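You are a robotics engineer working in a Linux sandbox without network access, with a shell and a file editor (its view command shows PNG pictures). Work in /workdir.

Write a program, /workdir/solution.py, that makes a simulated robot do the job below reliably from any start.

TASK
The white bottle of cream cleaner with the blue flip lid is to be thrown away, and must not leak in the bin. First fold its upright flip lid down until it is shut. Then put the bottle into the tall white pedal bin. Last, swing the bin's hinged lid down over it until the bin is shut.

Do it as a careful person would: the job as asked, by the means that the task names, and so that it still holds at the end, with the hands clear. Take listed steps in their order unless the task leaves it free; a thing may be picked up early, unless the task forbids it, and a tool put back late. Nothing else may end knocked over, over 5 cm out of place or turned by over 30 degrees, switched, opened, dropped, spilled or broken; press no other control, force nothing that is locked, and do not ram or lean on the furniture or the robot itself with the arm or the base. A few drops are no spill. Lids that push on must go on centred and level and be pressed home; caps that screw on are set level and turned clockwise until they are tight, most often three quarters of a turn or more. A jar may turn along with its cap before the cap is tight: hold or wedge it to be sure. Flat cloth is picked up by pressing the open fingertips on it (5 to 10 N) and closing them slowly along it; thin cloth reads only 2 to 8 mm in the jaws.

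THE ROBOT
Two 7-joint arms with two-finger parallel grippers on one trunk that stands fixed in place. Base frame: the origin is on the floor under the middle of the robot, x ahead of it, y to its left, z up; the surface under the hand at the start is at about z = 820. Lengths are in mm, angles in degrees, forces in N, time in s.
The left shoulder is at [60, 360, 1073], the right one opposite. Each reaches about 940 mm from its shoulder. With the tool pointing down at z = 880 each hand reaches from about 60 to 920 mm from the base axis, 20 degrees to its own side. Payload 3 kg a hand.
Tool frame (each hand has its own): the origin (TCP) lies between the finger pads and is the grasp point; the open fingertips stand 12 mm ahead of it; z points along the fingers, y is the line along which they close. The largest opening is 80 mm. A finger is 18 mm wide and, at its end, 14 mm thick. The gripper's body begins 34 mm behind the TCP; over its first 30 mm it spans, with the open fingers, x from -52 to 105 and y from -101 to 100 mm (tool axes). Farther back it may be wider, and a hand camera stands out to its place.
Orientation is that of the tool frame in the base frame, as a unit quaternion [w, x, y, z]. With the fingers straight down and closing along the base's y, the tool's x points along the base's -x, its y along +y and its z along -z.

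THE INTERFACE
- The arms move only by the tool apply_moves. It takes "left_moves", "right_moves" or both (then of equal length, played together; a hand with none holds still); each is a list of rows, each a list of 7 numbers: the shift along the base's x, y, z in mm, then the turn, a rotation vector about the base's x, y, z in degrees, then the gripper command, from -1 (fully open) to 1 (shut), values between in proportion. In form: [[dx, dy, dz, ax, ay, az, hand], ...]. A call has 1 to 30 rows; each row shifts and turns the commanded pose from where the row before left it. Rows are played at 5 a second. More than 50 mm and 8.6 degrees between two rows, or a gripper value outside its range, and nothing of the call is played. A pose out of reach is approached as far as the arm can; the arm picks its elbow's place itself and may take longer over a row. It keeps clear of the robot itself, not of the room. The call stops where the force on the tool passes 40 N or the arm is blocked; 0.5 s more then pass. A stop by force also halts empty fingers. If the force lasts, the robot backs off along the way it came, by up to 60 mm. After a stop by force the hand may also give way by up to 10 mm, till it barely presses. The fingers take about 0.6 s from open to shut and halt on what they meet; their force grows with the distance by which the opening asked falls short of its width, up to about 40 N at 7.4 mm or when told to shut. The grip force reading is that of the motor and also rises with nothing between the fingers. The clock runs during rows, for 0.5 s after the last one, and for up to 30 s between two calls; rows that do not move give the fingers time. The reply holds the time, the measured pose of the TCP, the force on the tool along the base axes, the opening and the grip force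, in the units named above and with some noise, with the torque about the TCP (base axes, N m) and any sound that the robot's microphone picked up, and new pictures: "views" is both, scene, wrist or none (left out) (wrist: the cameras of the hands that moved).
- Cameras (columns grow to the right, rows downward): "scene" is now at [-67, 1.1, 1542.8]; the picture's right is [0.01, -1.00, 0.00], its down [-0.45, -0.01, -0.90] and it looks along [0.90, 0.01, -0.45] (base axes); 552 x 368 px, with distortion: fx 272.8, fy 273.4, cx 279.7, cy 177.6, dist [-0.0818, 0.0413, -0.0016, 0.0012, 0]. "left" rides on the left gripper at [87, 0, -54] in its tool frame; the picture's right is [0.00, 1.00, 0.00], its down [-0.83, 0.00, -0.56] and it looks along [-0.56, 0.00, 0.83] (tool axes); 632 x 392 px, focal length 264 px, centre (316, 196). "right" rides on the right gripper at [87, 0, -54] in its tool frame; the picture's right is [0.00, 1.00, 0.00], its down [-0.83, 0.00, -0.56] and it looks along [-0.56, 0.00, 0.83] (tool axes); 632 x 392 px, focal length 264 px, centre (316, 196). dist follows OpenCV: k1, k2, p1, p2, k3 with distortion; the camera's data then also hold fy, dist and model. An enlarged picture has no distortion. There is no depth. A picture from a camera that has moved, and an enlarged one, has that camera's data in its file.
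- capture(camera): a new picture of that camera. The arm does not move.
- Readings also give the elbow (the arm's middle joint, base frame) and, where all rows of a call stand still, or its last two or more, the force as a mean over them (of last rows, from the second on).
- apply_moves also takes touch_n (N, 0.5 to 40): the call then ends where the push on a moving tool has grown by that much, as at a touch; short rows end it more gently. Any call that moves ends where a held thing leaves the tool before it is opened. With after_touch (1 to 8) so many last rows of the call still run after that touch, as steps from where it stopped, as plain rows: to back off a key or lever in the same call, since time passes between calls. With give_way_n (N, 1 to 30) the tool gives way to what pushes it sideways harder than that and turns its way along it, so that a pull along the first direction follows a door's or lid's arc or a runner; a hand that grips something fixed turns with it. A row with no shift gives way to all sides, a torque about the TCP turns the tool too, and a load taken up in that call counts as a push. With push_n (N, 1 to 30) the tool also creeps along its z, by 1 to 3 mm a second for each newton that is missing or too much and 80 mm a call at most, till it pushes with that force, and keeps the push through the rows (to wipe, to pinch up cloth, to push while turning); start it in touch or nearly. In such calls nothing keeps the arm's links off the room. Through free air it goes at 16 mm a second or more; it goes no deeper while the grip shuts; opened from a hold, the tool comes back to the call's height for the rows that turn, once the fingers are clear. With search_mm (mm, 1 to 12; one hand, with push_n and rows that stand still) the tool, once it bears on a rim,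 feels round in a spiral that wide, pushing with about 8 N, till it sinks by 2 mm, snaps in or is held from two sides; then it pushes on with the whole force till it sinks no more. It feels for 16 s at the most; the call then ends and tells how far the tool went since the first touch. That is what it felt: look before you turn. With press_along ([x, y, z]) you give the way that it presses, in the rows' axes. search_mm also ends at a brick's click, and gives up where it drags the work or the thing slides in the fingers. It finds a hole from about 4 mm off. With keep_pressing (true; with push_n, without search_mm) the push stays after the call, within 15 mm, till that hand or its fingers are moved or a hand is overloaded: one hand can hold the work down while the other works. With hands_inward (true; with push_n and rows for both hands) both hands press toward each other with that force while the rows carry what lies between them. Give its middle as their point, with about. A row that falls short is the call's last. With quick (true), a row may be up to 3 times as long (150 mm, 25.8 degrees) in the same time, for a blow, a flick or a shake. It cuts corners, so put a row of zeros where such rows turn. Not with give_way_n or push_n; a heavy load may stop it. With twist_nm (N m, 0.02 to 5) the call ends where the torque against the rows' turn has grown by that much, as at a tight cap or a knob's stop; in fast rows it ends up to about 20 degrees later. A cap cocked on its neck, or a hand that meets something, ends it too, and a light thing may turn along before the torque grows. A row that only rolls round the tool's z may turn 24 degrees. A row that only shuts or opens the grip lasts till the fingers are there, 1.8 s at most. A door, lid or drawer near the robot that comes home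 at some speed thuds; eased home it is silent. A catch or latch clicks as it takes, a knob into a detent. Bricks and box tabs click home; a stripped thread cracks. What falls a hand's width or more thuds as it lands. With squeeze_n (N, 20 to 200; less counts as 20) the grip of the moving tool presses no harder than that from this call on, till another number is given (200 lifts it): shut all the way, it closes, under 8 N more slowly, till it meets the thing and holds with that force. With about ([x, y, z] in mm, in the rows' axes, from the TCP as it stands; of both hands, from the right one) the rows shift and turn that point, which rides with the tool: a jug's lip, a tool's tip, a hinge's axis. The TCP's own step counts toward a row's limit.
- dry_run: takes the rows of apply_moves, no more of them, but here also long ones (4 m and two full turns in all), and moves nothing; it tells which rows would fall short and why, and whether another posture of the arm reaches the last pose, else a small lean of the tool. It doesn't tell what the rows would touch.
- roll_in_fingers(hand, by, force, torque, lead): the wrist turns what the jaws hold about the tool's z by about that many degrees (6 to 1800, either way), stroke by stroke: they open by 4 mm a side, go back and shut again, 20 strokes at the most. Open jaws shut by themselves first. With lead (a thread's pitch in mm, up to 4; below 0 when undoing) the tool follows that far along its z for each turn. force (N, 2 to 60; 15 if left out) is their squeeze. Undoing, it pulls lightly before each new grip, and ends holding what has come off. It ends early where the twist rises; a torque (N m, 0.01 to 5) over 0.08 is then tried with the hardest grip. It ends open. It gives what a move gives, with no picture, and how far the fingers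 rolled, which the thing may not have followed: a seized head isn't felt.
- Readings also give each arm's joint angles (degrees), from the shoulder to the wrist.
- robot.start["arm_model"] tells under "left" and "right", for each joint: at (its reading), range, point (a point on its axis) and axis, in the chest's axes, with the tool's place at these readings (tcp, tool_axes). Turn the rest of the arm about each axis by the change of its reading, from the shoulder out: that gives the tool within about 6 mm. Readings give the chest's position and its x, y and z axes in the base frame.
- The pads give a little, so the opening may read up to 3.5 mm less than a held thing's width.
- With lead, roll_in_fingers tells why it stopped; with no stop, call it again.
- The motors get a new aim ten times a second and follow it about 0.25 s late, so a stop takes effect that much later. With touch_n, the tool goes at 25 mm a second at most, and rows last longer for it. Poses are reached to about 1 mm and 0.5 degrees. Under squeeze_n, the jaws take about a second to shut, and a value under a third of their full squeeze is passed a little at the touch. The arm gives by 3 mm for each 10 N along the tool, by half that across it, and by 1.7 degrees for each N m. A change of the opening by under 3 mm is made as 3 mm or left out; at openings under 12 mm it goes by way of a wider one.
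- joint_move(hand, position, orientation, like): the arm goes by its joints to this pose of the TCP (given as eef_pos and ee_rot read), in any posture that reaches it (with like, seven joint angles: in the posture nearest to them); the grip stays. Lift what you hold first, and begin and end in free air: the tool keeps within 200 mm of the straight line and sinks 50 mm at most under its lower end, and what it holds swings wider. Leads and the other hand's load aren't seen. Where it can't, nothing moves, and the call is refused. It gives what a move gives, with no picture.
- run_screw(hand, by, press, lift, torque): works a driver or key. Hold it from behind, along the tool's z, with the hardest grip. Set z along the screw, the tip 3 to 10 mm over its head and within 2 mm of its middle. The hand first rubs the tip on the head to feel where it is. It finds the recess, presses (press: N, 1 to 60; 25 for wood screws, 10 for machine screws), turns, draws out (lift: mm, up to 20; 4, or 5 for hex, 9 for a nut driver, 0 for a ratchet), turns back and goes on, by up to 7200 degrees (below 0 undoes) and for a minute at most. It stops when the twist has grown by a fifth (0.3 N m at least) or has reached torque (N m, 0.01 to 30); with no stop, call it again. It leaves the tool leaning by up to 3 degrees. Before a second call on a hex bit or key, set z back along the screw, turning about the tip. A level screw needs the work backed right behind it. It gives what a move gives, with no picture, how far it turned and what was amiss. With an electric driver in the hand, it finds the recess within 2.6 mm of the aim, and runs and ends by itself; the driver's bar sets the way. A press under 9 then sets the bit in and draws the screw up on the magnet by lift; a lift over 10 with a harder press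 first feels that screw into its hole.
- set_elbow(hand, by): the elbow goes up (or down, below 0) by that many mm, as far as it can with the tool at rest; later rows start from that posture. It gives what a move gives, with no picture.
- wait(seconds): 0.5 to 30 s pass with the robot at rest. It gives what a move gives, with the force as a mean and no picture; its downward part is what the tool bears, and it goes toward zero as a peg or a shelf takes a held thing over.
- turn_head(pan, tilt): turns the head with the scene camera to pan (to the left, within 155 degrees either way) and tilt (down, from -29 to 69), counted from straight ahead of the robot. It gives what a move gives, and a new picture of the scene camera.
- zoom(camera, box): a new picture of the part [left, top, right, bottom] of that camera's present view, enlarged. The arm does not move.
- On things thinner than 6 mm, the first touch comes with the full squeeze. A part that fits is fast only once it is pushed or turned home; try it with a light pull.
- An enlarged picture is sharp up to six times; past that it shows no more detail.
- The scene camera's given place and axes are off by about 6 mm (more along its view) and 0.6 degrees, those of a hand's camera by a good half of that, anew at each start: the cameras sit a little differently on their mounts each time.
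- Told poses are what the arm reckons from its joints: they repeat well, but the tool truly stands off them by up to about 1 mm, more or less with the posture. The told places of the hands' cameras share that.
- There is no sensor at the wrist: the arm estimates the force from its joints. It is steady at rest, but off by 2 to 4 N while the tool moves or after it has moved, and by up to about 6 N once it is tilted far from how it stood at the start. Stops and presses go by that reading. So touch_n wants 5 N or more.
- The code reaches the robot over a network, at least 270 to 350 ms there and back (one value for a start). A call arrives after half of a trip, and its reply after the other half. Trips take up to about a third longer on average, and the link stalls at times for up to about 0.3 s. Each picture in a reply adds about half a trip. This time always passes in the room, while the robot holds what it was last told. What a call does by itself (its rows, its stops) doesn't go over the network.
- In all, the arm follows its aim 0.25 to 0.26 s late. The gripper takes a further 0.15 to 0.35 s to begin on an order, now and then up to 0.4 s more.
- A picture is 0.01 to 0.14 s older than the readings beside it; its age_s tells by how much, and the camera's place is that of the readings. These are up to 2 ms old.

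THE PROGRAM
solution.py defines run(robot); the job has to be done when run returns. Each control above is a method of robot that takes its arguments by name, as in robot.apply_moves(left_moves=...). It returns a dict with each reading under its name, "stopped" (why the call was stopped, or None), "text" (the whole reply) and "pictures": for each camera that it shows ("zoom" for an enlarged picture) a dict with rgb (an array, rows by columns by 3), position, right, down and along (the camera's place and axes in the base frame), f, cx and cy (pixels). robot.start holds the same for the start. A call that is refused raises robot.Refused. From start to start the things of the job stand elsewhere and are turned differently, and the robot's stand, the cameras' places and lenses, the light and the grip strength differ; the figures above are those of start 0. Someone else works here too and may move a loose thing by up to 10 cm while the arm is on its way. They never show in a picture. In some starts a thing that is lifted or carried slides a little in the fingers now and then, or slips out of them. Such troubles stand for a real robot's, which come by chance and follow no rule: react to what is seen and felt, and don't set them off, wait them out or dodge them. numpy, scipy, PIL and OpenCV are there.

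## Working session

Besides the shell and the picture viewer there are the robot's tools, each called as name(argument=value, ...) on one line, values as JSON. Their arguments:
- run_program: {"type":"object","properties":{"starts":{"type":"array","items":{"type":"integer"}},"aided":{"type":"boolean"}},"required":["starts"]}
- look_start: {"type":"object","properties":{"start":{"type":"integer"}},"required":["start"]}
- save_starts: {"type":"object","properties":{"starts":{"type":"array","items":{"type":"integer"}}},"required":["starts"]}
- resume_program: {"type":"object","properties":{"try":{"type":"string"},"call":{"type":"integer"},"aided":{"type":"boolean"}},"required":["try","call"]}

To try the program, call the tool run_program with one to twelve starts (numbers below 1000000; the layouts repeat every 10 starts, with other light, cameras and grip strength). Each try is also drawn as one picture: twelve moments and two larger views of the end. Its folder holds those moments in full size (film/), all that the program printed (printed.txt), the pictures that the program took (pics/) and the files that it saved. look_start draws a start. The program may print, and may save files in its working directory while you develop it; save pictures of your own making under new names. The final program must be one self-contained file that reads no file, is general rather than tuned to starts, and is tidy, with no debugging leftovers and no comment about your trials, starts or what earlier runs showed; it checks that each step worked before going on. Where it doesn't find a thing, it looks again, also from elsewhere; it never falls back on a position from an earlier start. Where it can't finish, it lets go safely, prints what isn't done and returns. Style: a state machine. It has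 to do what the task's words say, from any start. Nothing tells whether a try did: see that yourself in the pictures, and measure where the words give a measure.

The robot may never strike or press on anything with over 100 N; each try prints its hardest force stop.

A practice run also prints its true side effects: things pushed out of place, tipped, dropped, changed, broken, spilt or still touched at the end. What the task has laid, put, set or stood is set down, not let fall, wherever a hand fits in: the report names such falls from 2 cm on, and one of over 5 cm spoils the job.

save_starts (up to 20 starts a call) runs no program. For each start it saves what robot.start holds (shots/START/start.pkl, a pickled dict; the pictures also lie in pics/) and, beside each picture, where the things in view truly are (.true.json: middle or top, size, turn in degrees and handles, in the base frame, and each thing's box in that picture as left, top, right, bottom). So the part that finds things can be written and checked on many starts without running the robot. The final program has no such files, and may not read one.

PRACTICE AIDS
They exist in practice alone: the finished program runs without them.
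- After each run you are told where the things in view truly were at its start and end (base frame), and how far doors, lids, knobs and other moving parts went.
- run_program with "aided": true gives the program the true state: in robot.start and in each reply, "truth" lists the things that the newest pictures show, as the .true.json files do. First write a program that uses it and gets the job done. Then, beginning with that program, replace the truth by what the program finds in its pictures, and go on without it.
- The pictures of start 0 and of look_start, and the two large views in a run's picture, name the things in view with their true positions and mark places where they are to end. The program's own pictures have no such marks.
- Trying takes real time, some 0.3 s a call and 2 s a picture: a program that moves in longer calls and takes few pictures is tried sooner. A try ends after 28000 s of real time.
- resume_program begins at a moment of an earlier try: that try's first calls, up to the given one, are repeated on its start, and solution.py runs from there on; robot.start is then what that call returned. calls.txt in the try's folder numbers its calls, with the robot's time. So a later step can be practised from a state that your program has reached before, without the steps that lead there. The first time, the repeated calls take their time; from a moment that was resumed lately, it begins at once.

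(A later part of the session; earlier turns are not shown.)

View /workdir/m.png

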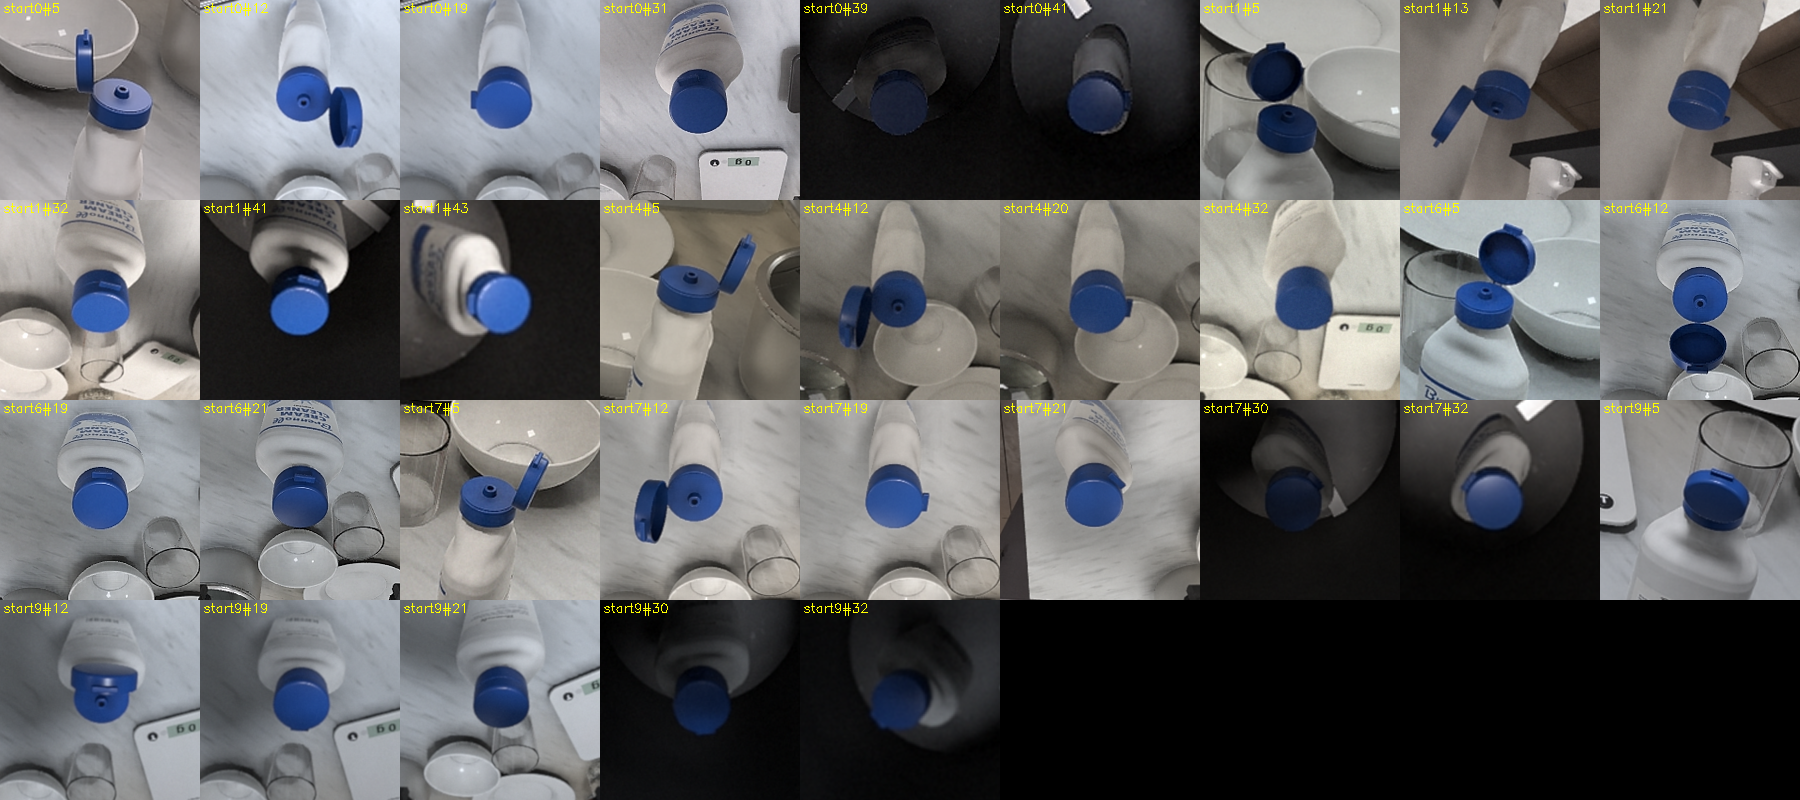

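```bash
cd /workdir/dev; ls -la; cat p1_base.py
```

```text
total 152
drwxr-xr-x 2 agent agent  4096 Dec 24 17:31 .
drwxr-xr-x 7 agent agent  4096 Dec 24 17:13 ..
-rw-r--r-- 1 agent agent   846 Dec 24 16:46 chk1.py
-rw-r--r-- 1 agent agent  3447 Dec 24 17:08 d_log.py
-rw-r--r-- 1 agent agent   639 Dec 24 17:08 d_truth.py
-rw-r--r-- 1 agent agent  1242 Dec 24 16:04 e1.py
-rw-r--r-- 1 agent agent   573 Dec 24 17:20 e10.py
-rw-r--r-- 1 agent agent   746 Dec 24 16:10 e2.py
-rw-r--r-- 1 agent agent   569 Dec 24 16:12 e3.py
-rw-r--r-- 1 agent agent   928 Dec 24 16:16 e4.py
-rw-r--r-- 1 agent agent   573 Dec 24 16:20 e5.py
-rw-r--r-- 1 agent agent  1456 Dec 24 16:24 e6.py
-rw-r--r-- 1 agent agent  1307 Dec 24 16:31 e7.py
-rw-r--r-- 1 agent agent  1751 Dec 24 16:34 e8.py
-rw-r--r-- 1 agent agent   555 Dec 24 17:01 e9.py
-rw-r--r-- 1 agent agent  1706 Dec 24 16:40 fitik.py
-rwxr-xr-x 1 agent agent    61 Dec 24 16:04 mk.sh
-rw-r--r-- 1 agent agent  9548 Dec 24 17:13 p1_base.py
-rw-r--r-- 1 agent agent  2579 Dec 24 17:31 p2_vision.py
-rw-r--r-- 1 agent agent 17949 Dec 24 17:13 p3_plan.py
-rw-r--r-- 1 agent agent 13821 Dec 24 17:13 p4_job.py
-rw-r--r-- 1 agent agent   794 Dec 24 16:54 t2.py
-rw-r--r-- 1 agent agent  1127 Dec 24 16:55 t3.py
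-rw-r--r-- 1 agent agent   755 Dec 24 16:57 t4.py
-rw-r--r-- 1 agent agent   454 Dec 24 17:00 t5.py
-rw-r--r-- 1 agent agent  2063 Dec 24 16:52 tplan.py
-rw-r--r-- 1 agent agent  1975 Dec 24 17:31 vlib.py
-rw-r--r-- 1 agent agent  3902 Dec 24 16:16 xlib.py
"""Shut the cleaner's flip lid, stand the bottle in the pedal bin and shut the bin.

The file has four parts: geometry (the arms and the things), vision, path planning, and
the job itself, which is a state machine. Lengths are in mm and angles in degrees.
"""
from dataclasses import dataclass, replace

import cv2
import numpy as np
from scipy import ndimage, optimize
from scipy.spatial.transform import Rotation

# ======================================================================================
# Geometry
# ======================================================================================

UP = np.array([0.0, 0.0, 1.0])
TOOL_DOWN = np.diag([-1.0, 1.0, -1.0])
SIDE = {"left": 1, "right": -1}
COUNTER_Z = 820.0

# The bottle. Heights count from its foot.
CAP_RADIUS = 20.0
CAP_BOTTOM = 189.0
CAP_TOP = 205.0
FLIP_PIVOT = 207.0
FLIP_THICKNESS = 8.5
GRIP_HEIGHT = 194.5

# The bin. Heights count from its foot, distances on its lid from the hinge.
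BIN_RADIUS = 127.0
BIN_INNER_RADIUS = 114.5
BIN_FLOOR = 24.0
BIN_RIM = 345.0
BIN_PIVOT = 349.0
HINGE_OFFSET = 125.0
LID_RADIUS = 125.0
TAB_END = 272.0
TAB_HALF_WIDTH = 35.0
TAB_THICKNESS = 5.0


def unit(v):
    return v / np.linalg.norm(v, axis=-1, keepdims=True)


def length(v):
    return np.linalg.norm(v, axis=-1)


def wrap(angle):
    return (angle + 180.0) % 360.0 - 180.0


def heading(angle):
    """Level unit vectors of the given bearings."""
    a = np.radians(angle)
    return np.stack([np.cos(a), np.sin(a), 0.0 * a], axis=-1)


def bearing(v):
    return np.degrees(np.arctan2(v[..., 1], v[..., 0]))


def turn(rotvec):
    """Rotation matrices of rotation vectors of any leading shape."""
    rotvec = np.asarray(rotvec, float)
    flat = Rotation.from_rotvec(rotvec.reshape(-1, 3), degrees=True).as_matrix()
    return flat.reshape(rotvec.shape + (3,))


def make_pose(position, yaw, tilt=0.0):
    """A pose is [x, y, z, yaw, lean about x, lean about y], counted from 'fingers down'.

    The leans are a rotation vector in the yawed frame. A tilt turns the hand about the
    line of its jaws, so that the fingers point along the bearing yaw.
    """
    position = np.asarray(position, float)
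    parts = [position[..., 0], position[..., 1], position[..., 2], yaw, 0.0, -np.asarray(tilt)]
    return np.stack(np.broadcast_arrays(*parts), axis=-1)


def pose_axes(pose):
    lean = np.concatenate([pose[..., 4:], 0.0 * pose[..., :1]], axis=-1)
    return turn(pose[..., 3:4] * UP) @ turn(lean) @ TOOL_DOWN


def pose_of(position, axes):
    """The pose of a tool frame that is given by its origin and rotation matrix."""
    rotation = axes @ TOOL_DOWN
    up = rotation[..., 2, :]
    across = np.cross(up, UP)
    angle = np.degrees(np.arctan2(length(across), up[..., 2]))
    lean = across * (angle / np.maximum(length(across), 1e-9))[..., None]
    yaw = bearing((rotation @ turn(-lean))[..., :, 0])
    return np.concatenate([position, yaw[..., None], lean[..., :2]], axis=-1)


def shifted(pose, offset):
    offset = np.asarray(offset, float)
    return pose + np.concatenate([offset, 0.0 * offset], axis=-1)


def box_distance(*gaps):
    """Signed distance to a box, from how far a point lies outside it on each axis."""
    gaps = np.broadcast_arrays(*gaps)
    outside = np.sqrt(sum(np.maximum(g, 0.0) ** 2 for g in gaps))
    return outside + np.minimum(np.maximum.reduce(gaps), 0.0)


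@dataclass
class Bottle:
    """foot: middle of its base. facing: bearing from the flip lid's hinge to its tab."""
    foot: np.ndarray
    facing: float
    flip: float

    def distance(self, points):
        rel = points - self.foot
        return box_distance(length(rel[..., :2]) - 48.0, rel[..., 2] - FLIP_PIVOT - 44.0)


@dataclass
class Bin:
    """foot: middle of its base. hinge: bearing of the lid's hinge. lid: how far it is open."""
    foot: np.ndarray
    hinge: float
    lid: float

    @property
    def pivot(self):
        return self.foot + HINGE_OFFSET * heading(self.hinge) + BIN_PIVOT * UP

    def lid_axes(self, lid=None):
        """Columns: from the hinge to the tab, along the hinge, out of the lid's top."""
        angle = np.radians(self.lid if lid is None else lid)[..., None]
        front = -heading(self.hinge)
        along = front * np.cos(angle) + UP * np.sin(angle)
        normal = UP * np.cos(angle) - front * np.sin(angle)
        return np.stack([along, np.cross(normal, along), normal], axis=-1)

    def on_lid(self, local, lid=None):
        return self.pivot + np.asarray(local, float) @ self.lid_axes(lid).T

    def distance(self, points, lid=None, with_tab=True):
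        rel = points - self.foot
        middle, half = (BIN_RADIUS + BIN_INNER_RADIUS) / 2, (BIN_RADIUS - BIN_INNER_RADIUS) / 2
        back, across = rel @ heading(self.hinge), rel @ heading(self.hinge + 90.0)
        parts = [box_distance(abs(np.hypot(back, across) - middle) - half, rel[..., 2] - BIN_PIVOT),
                 box_distance(abs(back + 155.0) - 32.0, abs(across) - 45.0, rel[..., 2] - 50.0)]
        r, a, n = np.moveaxis((points - self.pivot) @ self.lid_axes(lid), -1, 0)
        radius = np.hypot(r - LID_RADIUS, a)
        parts += [box_distance(radius - reach, n - top, -3.0 - n)
                  for reach, top in ((LID_RADIUS, 13.0), (105.0, 25.0), (65.0, 34.0))]
        if with_tab:
            parts.append(box_distance(abs(r - TAB_END + 15.0) - 15.0, abs(a) - TAB_HALF_WIDTH,
                                      abs(n - TAB_THICKNESS / 2) - TAB_THICKNESS / 2))
        return np.minimum.reduce(parts)


class Chain:
    """One arm's kinematics, and its body as spheres. Works on many postures at once."""

    # Centre in the tool frame and radius: palm, gripper body, what stands out from it, wrist.
    HAND = ([(x, y, -47, 14) for x in (-11, 11) for y in (-88, -62, -37, -12, 12, 37, 62, 88)]
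            + [(0, y, -84, 29) for y in (-72, -36, 0, 36, 72)]
            + [(90, 0, -60, 19), (58, 0, -86, 14), (-37, 0, -69, 23), (0, -68, -126, 28), (0, 68, -126, 28)]
            + [(0, 0, z, 47) for z in (-125, -165, -207, -245)])

    def __init__(self, start, hand):
        model = start["arm_model"][hand]
        origin, chest = np.array(start["chest position"]), np.array(start["chest axes"])
        self.zero = np.radians(model["at"])
        self.low, self.high = np.radians(model["range"]).T
        self.points = origin + np.array(model["point"]) @ chest
        self.axes = unit(np.array(model["axis"]) @ chest)
        self.skew = np.array([np.cross(np.eye(3), axis) for axis in self.axes])
        self.tcp = origin + np.array(model["tcp"]) @ chest
        self.tool = (np.array(model["tool_axes"]) @ chest).T
        self.shoulder = self.points[0]

        shoulder, upper, elbow, wrist = self.points[[0, 2, 3, 5]]
        back = self.axes[4] * np.sign(self.axes[4] @ (elbow - wrist))
        inward = -SIDE[hand] * self.axes[5] * np.sign(self.axes[5][1])
        links = {
            2: [(shoulder + (upper - shoulder) * k, 64) for k in (0.4, 0.6, 0.8)],
            3: [(elbow + self.axes[3] * k, 62) for k in (-50, 0, 50)],
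            4: [(wrist + back * b + inward * i, r) for b, i, r in
                ((340, 0, 60), (285, 0, 58), (230, 0, 56), (180, 48, 48), (120, 82, 38),
                 (60, 90, 38), (0, 82, 50))],
            5: [(wrist, 50), (wrist + inward * 35, 52),
                ((wrist + self.tcp - 207 * self.tool[:, 2]) / 2, 48)],
            6: [(self.tcp + self.tool @ s[:3], s[3]) for s in self.HAND]}
        self.spheres = {i: np.array([c for c, _ in link]) for i, link in links.items()}
        self.radii = np.array([r for link in links.values() for _, r in link], float)

    def frames(self, q):
        """Rotation and shift of each link from where it stood at the start."""
        rotation, shift = np.tile(np.eye(3), (len(q), 1, 1)), np.zeros((len(q), 3))
        frames = []
        for i, skew in enumerate(self.skew):
            angle = (q[:, i] - self.zero[i])[:, None, None]
            step = np.eye(3) + np.sin(angle) * skew + (1 - np.cos(angle)) * (skew @ skew)
            shift = shift + (rotation @ (self.points[i] - step @ self.points[i])[..., None])[..., 0]
            rotation = rotation @ step
            frames.append((rotation, shift))
        return frames

    def body(self, q):
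        frames = self.frames(q)
        return np.concatenate([centres @ frames[i][0].swapaxes(1, 2) + frames[i][1][:, None]
                               for i, centres in self.spheres.items()], axis=1)

    def follow(self, q, position, axes):
        """The posture that the least joint motion gives at a pose, and what it falls short by."""
        for _ in range(3):
            frames = self.frames(q)
            rotation, shift = frames[-1]
            tcp = rotation @ self.tcp + shift
            twist = 0.5 * np.cross(rotation @ self.tool, axes, axis=1).sum(axis=2)
            error = np.concatenate([position - tcp, 300.0 * twist], axis=1)
            if length(error).max() < 1.0:
                break
            axis = np.stack([r @ a for (r, _), a in zip(frames, self.axes)], axis=1)
            point = np.stack([r @ p + s for (r, s), p in zip(frames, self.points)], axis=1)
            jacobian = np.concatenate([np.cross(axis, tcp[:, None] - point), 300.0 * axis], axis=2)
            normal = jacobian.swapaxes(1, 2) @ jacobian + 30.0 * np.eye(6)
            step = (jacobian @ np.linalg.solve(normal, error[..., None]))[..., 0]
            q = np.clip(q + np.clip(step, -0.25, 0.25), self.low, self.high)
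        return q, length(error)
```

```bash
cd /workdir/dev; cat p3_plan.py
```

```text
# ======================================================================================
# Path planning
# ======================================================================================

OPEN, SHUT, TAB_GAP = 80.0, 0.0, 38.0
TIP_CORNERS = np.array([(x, y, 12.0) for x in (-9.0, 9.0) for y in (-14.0, 14.0)])
CAMERA_PLACE = np.array([87.0, 0.0, -54.0])
CAMERA_VIEW = np.array([-0.56, 0.0, 0.83])


def rest_pose(hand):
    return make_pose([300.0, 430.0 * SIDE[hand], 1300.0], 0.0)


def leaning(position, yaw, lean_x, lean_y):
    return make_pose(position, yaw) + np.stack([0.0 * yaw] * 4 + [lean_x, lean_y], axis=-1)


def backed(pose, distance):
    """The pose drawn back along the fingers."""
    return shifted(pose, -np.asarray(distance)[..., None] * pose_axes(pose)[..., 2])


@dataclass
class Room:
    """What an arm has to keep clear of. other: spheres [x, y, z, r] round the other arm."""
    bin: Bin
    bottle: Bottle
    other: np.ndarray

    def distance(self, points, floor):
        """To the robot itself, and to the walls, shelves and clutter that a counter has."""
        x, y, z = np.moveaxis(points, -1, 0)
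        behind = x - self.bin.foot[0]
        other = length(points[..., None, :] - self.other[:, :3]) - self.other[:, 3]
        return np.minimum.reduce([
            z - floor, 345.0 - behind, 650.0 - abs(y), other.min(axis=-1),
            box_distance(260.0 - behind, 1500.0 - z), np.hypot(x + 80.0, y) - 100.0])


@dataclass
class Leg:
    """A stretch of a plan: close-set poses, the room that is left at each, the last posture."""
    poses: np.ndarray
    room: np.ndarray
    q: np.ndarray


@dataclass
class Plan:
    hand: str
    legs: dict
    cost: float
    fault: float
    settings: np.ndarray = None

    @property
    def feasible(self):
        return self.fault < 0.5

    @property
    def rank(self):
        return self.cost + 30.0 * self.fault


class Trial:
    """Many candidate moves of one arm, played through in thought.

    fault adds up what makes a move impossible, cost what makes it less good.
    """

    def __init__(self, planner, count):
        self.chain, self.room, self.hand = planner.chain, planner.room, planner.hand
        self.q, self.pose = np.tile(planner.q, (count, 1)), np.tile(planner.pose, (count, 1))
        self.cost, self.fault, self.legs = np.zeros(count), np.zeros(count), {}
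        self.load = None

    def plan(self, i):
        legs = {name: Leg(leg.poses[i], leg.room[i], leg.q[i]) for name, leg in self.legs.items()}
        return Plan(self.hand, legs, self.cost[i], self.fault[i])

    def pick_up(self, foot, facing):
        """From here on the bottle rides with the tool, as spheres."""
        offsets = np.array([heading(facing + 90.0) * side + UP * z for z, sides in
                            ((18, (-19, 0, 19)), (65, (-19, 19)), (120, (-19, 19))) for side in sides])
        self.load = ((foot - self.pose[:, :3])[:, None] + offsets) @ pose_axes(self.pose)

    def clearance(self, axes, jaws, near, lid):
        """How far the arm, the fingers and the load are from everything but what is near."""
        def placed(local):
            return self.pose[:, None, :3] + local @ axes.swapaxes(1, 2)

        fingers = [(x, side * (jaws / 2 + 7.0), z)
                   for x in (-3.0, 3.0) for side in (-1, 1) for z in (5.0, -10.0, -25.0)]
        points = np.concatenate([self.chain.body(self.q), placed(np.array(fingers))], axis=1)
        radii = np.concatenate([self.chain.radii, np.full(len(fingers), 7.0)])
        floor = COUNTER_Z + (-20.0 if near == "counter" else 135.0)
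        gaps = np.minimum(self.room.distance(points, floor),
                          self.room.bin.distance(points, lid, with_tab=near != "tab"))
        if self.room.bottle and self.load is None and near not in ("bottle", "counter"):
            gaps = np.minimum(gaps, self.room.bottle.distance(points))
        gap = (gaps - radii).min(axis=1)
        if self.load is not None:
            gap = np.minimum(gap, self.room.bin.distance(placed(self.load)).min(axis=1) - 24.0)
        return gap

    def judge_posture(self, short):
        """How many degrees are left to the joints' stops and to the stretched elbow."""
        spare = np.degrees(np.minimum(self.q - self.chain.low, self.chain.high - self.q))
        stretch = 2.0 * (np.degrees(abs(self.q[:, 3])) - 34.0)
        return np.minimum(spare.min(axis=1), stretch) - np.maximum(short - 3.0, 0.0)

    def jump(self, goal, jaws=OPEN):
        """Get to a pose without asking what is in the way: a route is found afterwards."""
        start = self.pose
        for k in np.linspace(0.0, 1.0, 9)[1:]:
            self.pose = start + k * (goal - start)
            self.q, _ = self.chain.follow(self.q, self.pose[:, :3], pose_axes(self.pose))
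        self.cost += 0.004 * length((goal - start)[:, :3]) + 0.02 * length((goal - start)[:, 3:])
        self.go("start", [goal], need=10.0, want=25.0, jaws=jaws, near="bottle")

    def go(self, name, goals, need, want, jaws=OPEN, near=None, lids=None, step=30.0):
        """Follow straight lines through the goals. need and want are clearances."""
        poses, rooms, spare = [self.pose], [], []
        for i, goal in enumerate(goals):
            start = self.pose
            size = np.maximum(length((goal - start)[:, :3]) / step, length((goal - start)[:, 3:]) / 12.0)
            count = max(1, int(np.ceil(np.percentile(size, 85))))
            self.cost += 0.004 * step * size
            for k in np.arange(1, count + 1) / count:
                self.pose = start + k * (goal - start)
                axes = pose_axes(self.pose)
                self.q, short = self.chain.follow(self.q, self.pose[:, :3], axes)
                lid = None if lids is None else lids[i] + k * (lids[i + 1] - lids[i])
                poses.append(self.pose)
                rooms.append(self.clearance(axes, jaws, near, lid))
                spare.append(self.judge_posture(short))
        room, spare = np.min(rooms, axis=0), np.min(spare, axis=0)
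        self.fault += np.maximum(need - room, 0.0) + np.maximum(5.0 - spare, 0.0)
        self.cost += 20.0 * np.clip((want - room) / (want - need), 0.0, 1.0) ** 2
        self.cost += 10.0 * np.clip((25.0 - spare) / 20.0, 0.0, 1.0) ** 2
        self.legs[name] = Leg(np.stack(poses, axis=1), np.stack(rooms, axis=1), self.q)


class Planner:
    """Finds the moves of one arm by trying many and varying the best."""

    def __init__(self, hand, chain, q, pose, room, rng):
        self.hand, self.chain, self.q, self.pose, self.room, self.rng = hand, chain, q, pose, room, rng

    def search(self, build, ranges, rounds=5, size=160, guess=None):
        low, high = np.array(ranges, float).T
        samples = self.rng.uniform(low, high, (2 * size, len(low)))
        if guess is not None:
            guess = np.clip(guess, low, high)
            samples[:size] = guess + (samples[:size] - guess) * self.rng.random((size, 1)) ** 2
            samples[0] = guess
        for k in range(rounds):
            trial = Trial(self, len(samples))
            build(trial, *samples.T)
            order = np.argsort(trial.cost + 30.0 * trial.fault)
            elite = samples[order[:size // 10]]
            a, b, c = elite[(self.rng.random((3, size)) ** 2 * len(elite)).astype(int)]
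            chance = self.rng.random(a.shape)
            children = np.where(chance > 0.7, b, a + 0.3 * (b - c))
            spread = (high - low) * 0.25 * 0.25 ** (k / rounds) * self.rng.random((size, 1))
            children += self.rng.normal(size=a.shape) * spread * (chance < 3.0 / len(low))
            samples = np.vstack([elite, np.clip(children, low, high)])
        return replace(trial.plan(order[0]), settings=elite[0])

    def outward(self, point):
        return bearing(point - self.chain.shoulder)

    def route(self, goal, jaws=OPEN, posture=None):
        """Through free air to a pose, by way of two points beside the straight line."""
        ends = Trial(self, 2)
        ends.pose = np.array([self.pose, goal])
        ends.q = np.array([self.q, self.q if posture is None else posture])
        tightest = ends.clearance(pose_axes(ends.pose), jaws, None, None).min()
        need, want = min(12.0, tightest - 3.0), min(45.0, tightest + 5.0)

        def build(trial, *offsets):
            vias = [self.pose + k * (goal - self.pose) + np.stack(offset, axis=-1)
                    for k, offset in ((0.25, offsets[:6]), (0.75, offsets[6:]))]
            trial.go("route", vias + [np.broadcast_to(goal, trial.pose.shape)], need, want, jaws, step=45.0)
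            if posture is not None:
                trial.cost += 0.3 * np.degrees(abs(trial.q - posture)).max(axis=1)

        direct = Trial(self, 1)
        build(direct, *np.zeros((12, 1)))
        if direct.fault[0] == 0.0 and direct.legs["route"].room.min() > want - 10.0:
            return direct.plan(0)
        ranges = [(-280, 120), (-250, 250), (-100, 250), (-50, 50), (-20, 20), (-30, 20)] * 2
        return self.search(build, ranges, guess=np.zeros(12))

    def view_of_bin(self, unlike=None):
        """A pose from which the hand's camera looks steeply down on the bin's rim."""
        target = self.room.bin.foot + BIN_RIM * UP
        back = heading(self.room.bin.hinge)

        def build(trial, yaw, lean_x, lean_y, distance):
            pose = leaning(target, yaw, lean_x, lean_y)
            axes = pose_axes(pose)
            view = axes @ CAMERA_VIEW
            trial.jump(shifted(pose, -axes @ CAMERA_PLACE - view * distance[:, None]))
            trial.cost += 30.0 * (1.0 + view[:, 2]) + 0.03 * distance
            trial.cost += 0.5 * np.maximum(45.0 - trial.legs["start"].room[:, 0], 0.0)
            trial.fault += np.maximum(-distance * (view @ back) - 40.0, 0.0)
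            if unlike is not None:
                trial.cost += 0.4 * np.maximum(90.0 - abs(yaw - unlike), 0.0)

        out = self.outward(target)
        return self.search(build, [(out - 110, out + 110), (-25, 25), (-30, 15), (235, 340)], rounds=4)

    def fold(self, bottle, guess=None):
        """Sweep the shut fingertips over the flip lid's hinge and bring them down on the lid."""
        facing = heading(bottle.facing)
        pivot = bottle.foot - CAP_RADIUS * facing + FLIP_PIVOT * UP
        wide_open = np.radians(np.arange(max(bottle.flip, 100.0), 99.0, -16.0))
        sweep = [(42.0 * np.cos(a) - 9.0 * np.sin(a), 30.0 * np.sin(a) + 9.0 * np.cos(a)) for a in wide_open]
        behind = (sweep[0][0] - 14.0, sweep[0][1])
        sweep += [(10.0, 28.0), (20.0, 26.0), (30.0, 20.0), (36.0, 15.0)]

        def build(trial, yaw, lean_x, lean_y):
            pose = leaning(pivot, yaw, lean_x, lean_y)
            corners = TIP_CORNERS @ pose_axes(pose).swapaxes(1, 2)
            lead, drop = (corners @ facing).max(axis=1), -(corners @ UP).min(axis=1)

            def tip_at(ahead, height):
                return shifted(pose, np.outer(ahead - lead, facing) + np.outer(height + drop, UP))

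            hover = backed(tip_at(32.0, 9.0), 85.0)
            trial.jump(hover)
            for name, goals in (("reach", [tip_at(behind[0], 62.0), tip_at(*behind)]),
                                ("sweep", [tip_at(*point) for point in sweep]),
                                ("press", [tip_at(38.0, FLIP_THICKNESS)]), ("leave", [hover])):
                trial.go(name, goals, need=4.0, want=18.0, jaws=SHUT, near="bottle")
            trial.cost += 0.02 * (lean_x ** 2 + lean_y ** 2)
            trial.cost += 2.0 * np.sin(np.radians(2.0 * (yaw - bottle.facing))) ** 2

        out = self.outward(pivot)
        return self.search(build, [(out - 140, out + 140), (-25, 25), (-32, 20)], guess=guess)

    @staticmethod
    def take(trial, foot, facing, yaw, tilt):
        """Come down on the cap and hold it, if possible with the jaws beside the flip lid's tab."""
        grip = make_pose(foot + np.outer(GRIP_HEIGHT + 0.12 * abs(tilt), UP), yaw, tilt)
        trial.jump(backed(grip, 105.0))
        trial.go("reach", [grip], need=4.0, want=18.0, near="bottle")
        trial.cost += 8.0 * np.sin(np.radians(yaw - facing)) ** 8 + 0.01 * tilt ** 2
        trial.pick_up(foot, facing)
        return grip

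    def carry(self, bottle, counter=None, guess=None, rounds=12):
        """Lift the bottle by its cap over the rim and lower it to the bin's floor.

        With a map of the counter, the search also picks the free spot to take the bottle from.
        """
        bin_ = self.room.bin
        over_rim = BIN_RIM + GRIP_HEIGHT

        def build(trial, spot_x, spot_y, yaw, tilt, lift, bend_x, bend_y, bend_z, side, wide, rise, top_yaw,
                  top_tilt, inward, top, end_yaw, entry_tilt, entry_x, entry_y, end_x, end_y):
            def at(offset, height, yaw, extra_tilt):
                return make_pose(bin_.foot + offset + np.outer(height, UP), yaw, tilt + extra_tilt)

            def near_middle(x, y):
                return (x + 1.2 * tilt)[:, None] * heading(end_yaw) + y[:, None] * heading(end_yaw + 90.0)

            foot = bottle.foot + np.stack([spot_x, spot_y, 0.0 * tilt], axis=-1)
            if counter:
                trial.fault += counter.shortfall(bottle.foot, foot)
                trial.cost += 0.01 * length(foot - bottle.foot)
            grip = self.take(trial, foot, bottle.facing, yaw, tilt)
            lifted = shifted(grip, np.outer(lift, UP))
            outside = at(wide[:, None] * heading(side), over_rim + rise, top_yaw, top_tilt)
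            bend = shifted((lifted + outside) / 2, np.stack([bend_x, bend_y, bend_z], axis=-1))
            inside = at(inward[:, None] * heading(side), over_rim + top, top_yaw, top_tilt)
            entry = at(near_middle(entry_x, entry_y), BIN_RIM - 5.0 + 0.0 * tilt, end_yaw, entry_tilt)
            end = at(near_middle(end_x, end_y), grip[:, 2] - bottle.foot[2] + BIN_FLOOR, end_yaw, 0.0)
            held = 2.0 * CAP_RADIUS
            trial.go("lift", [lifted], need=4.0, want=18.0, jaws=held)
            trial.go("over", [bend, outside, inside], need=8.0, want=24.0, jaws=held)
            trial.go("lower", [entry, end], need=4.0, want=13.0, jaws=held)
            trial.cost += 0.4 * np.maximum((bin_.foot - end[:, :3]) @ heading(bin_.hinge) - 15.0, 0.0)
            trial.cost += 0.02 * top_tilt ** 2 + 0.04 * np.maximum(120.0 - lift, 0.0)
            trial.load = None
            trial.go("leave", [entry, backed(entry, 75.0)], need=2.0, want=6.0, near="bottle", step=60.0)

        reach, out = self.outward(bottle.foot), self.outward(bin_.foot)
        sides = [180.0, out + 180.0, bearing(bin_.foot - bottle.foot) + 180.0]
        shift = 320.0 if counter else 0.0
        return self.search(build, [
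            (-shift / 2, shift / 2), (-shift, shift), (reach - 120, reach + 120), (-4, 16), (20, 250),
            (-170, 30), (-100, 100), (0, 110), (min(sides) - 10, max(sides) + 10), (150, 230), (0, 50),
            (out - 80, out + 80), (-3, 13), (20, 120), (15, 50), (out - 70, out + 70), (-8, 8),
            (-5, 25), (-5, 5), (-5, 25), (-5, 5)], rounds, guess=guess)

    def move_over(self, bottle, spot, guess=None):
        """Carry the bottle just above the counter to another spot."""
        def build(trial, yaw, tilt, twist):
            grip = self.take(trial, bottle.foot, bottle.facing, yaw, tilt)
            end = shifted(grip, spot - bottle.foot) + np.outer(twist, [0, 0, 0, 1, 0, 0])
            held = 2.0 * CAP_RADIUS
            trial.go("lift", [shifted(grip, 14.0 * UP)], need=4.0, want=18.0, jaws=held)
            trial.go("lower", [shifted(end, 14.0 * UP), end], need=6.0, want=18.0, jaws=held)
            trial.load = None
            trial.go("leave", [backed(end, 105.0)], need=4.0, want=18.0, near="bottle")

        reach = self.outward(bottle.foot)
        return self.search(build, [(reach - 130, reach + 130), (-5, 35), (-70, 70)], guess=guess)

    def shut_bin(self):
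        """Take the lid's tab between the parted jaws, from one side, and ease the lid down.

        The hand's direction is given in the lid's axes, for the start and the end of the swing.
        """
        bin_ = self.room.bin
        lids = np.append(np.linspace(bin_.lid, 8.0, 9), 0.0)

        def build(trial, side, *angles):
            side = np.where(side < 0, -1.0, 1.0)
            poses, ways_out = [], []
            for lid in lids:
                k = lid / bin_.lid
                entry, pitch, roll = (side * (k * a + (1 - k) * b) for a, b in zip(angles[:3], angles[3:]))
                out, top = heading(entry), np.outer(side, UP)
                axes = np.stack([np.cross(out, top), top, -out], axis=-1)
                axes = axes @ turn(np.outer(pitch, [1, 0, 0])) @ turn(np.outer(roll, UP))
                lower_pad = axes[..., 2] * 3.0 - axes[..., 1] * side[:, None] * TAB_GAP / 2
                place = [TAB_END - 4.5, 0.0, -12.0] + out * [0.0, 20.0, 0.0] - lower_pad
                pose = pose_of(bin_.on_lid(place, lid), bin_.lid_axes(lid) @ axes)
                previous = poses[-1][:, 3] if poses else self.outward(bin_.pivot)
                pose[:, 3] = previous + wrap(pose[:, 3] - previous)
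                poses.append(pose)
                ways_out.append(out @ bin_.lid_axes(lid).T)
            close = dict(need=2.0, want=7.0, jaws=TAB_GAP, near="tab")
            trial.jump(shifted(poses[0], 55.0 * ways_out[0]), jaws=TAB_GAP)
            trial.go("reach", poses[:1], step=15.0, **close)
            trial.go("swing", poses[1:-1], lids=lids, step=50.0, **close)
            trial.go("settle", poses[-1:], lids=lids[-2:], **close)
            clear = 40.0 * (ways_out[-1] - heading(bin_.hinge))
            trial.go("leave", [shifted(poses[-1], clear)], lids=[0.0, 0.0], **close)
            trial.cost += 0.006 * sum(a ** 2 for a in angles[1:3] + angles[4:])

        return self.search(build, [(-1, 1)] + [(-50, 95), (-32, 32), (-25, 25)] * 2, rounds=8)
```

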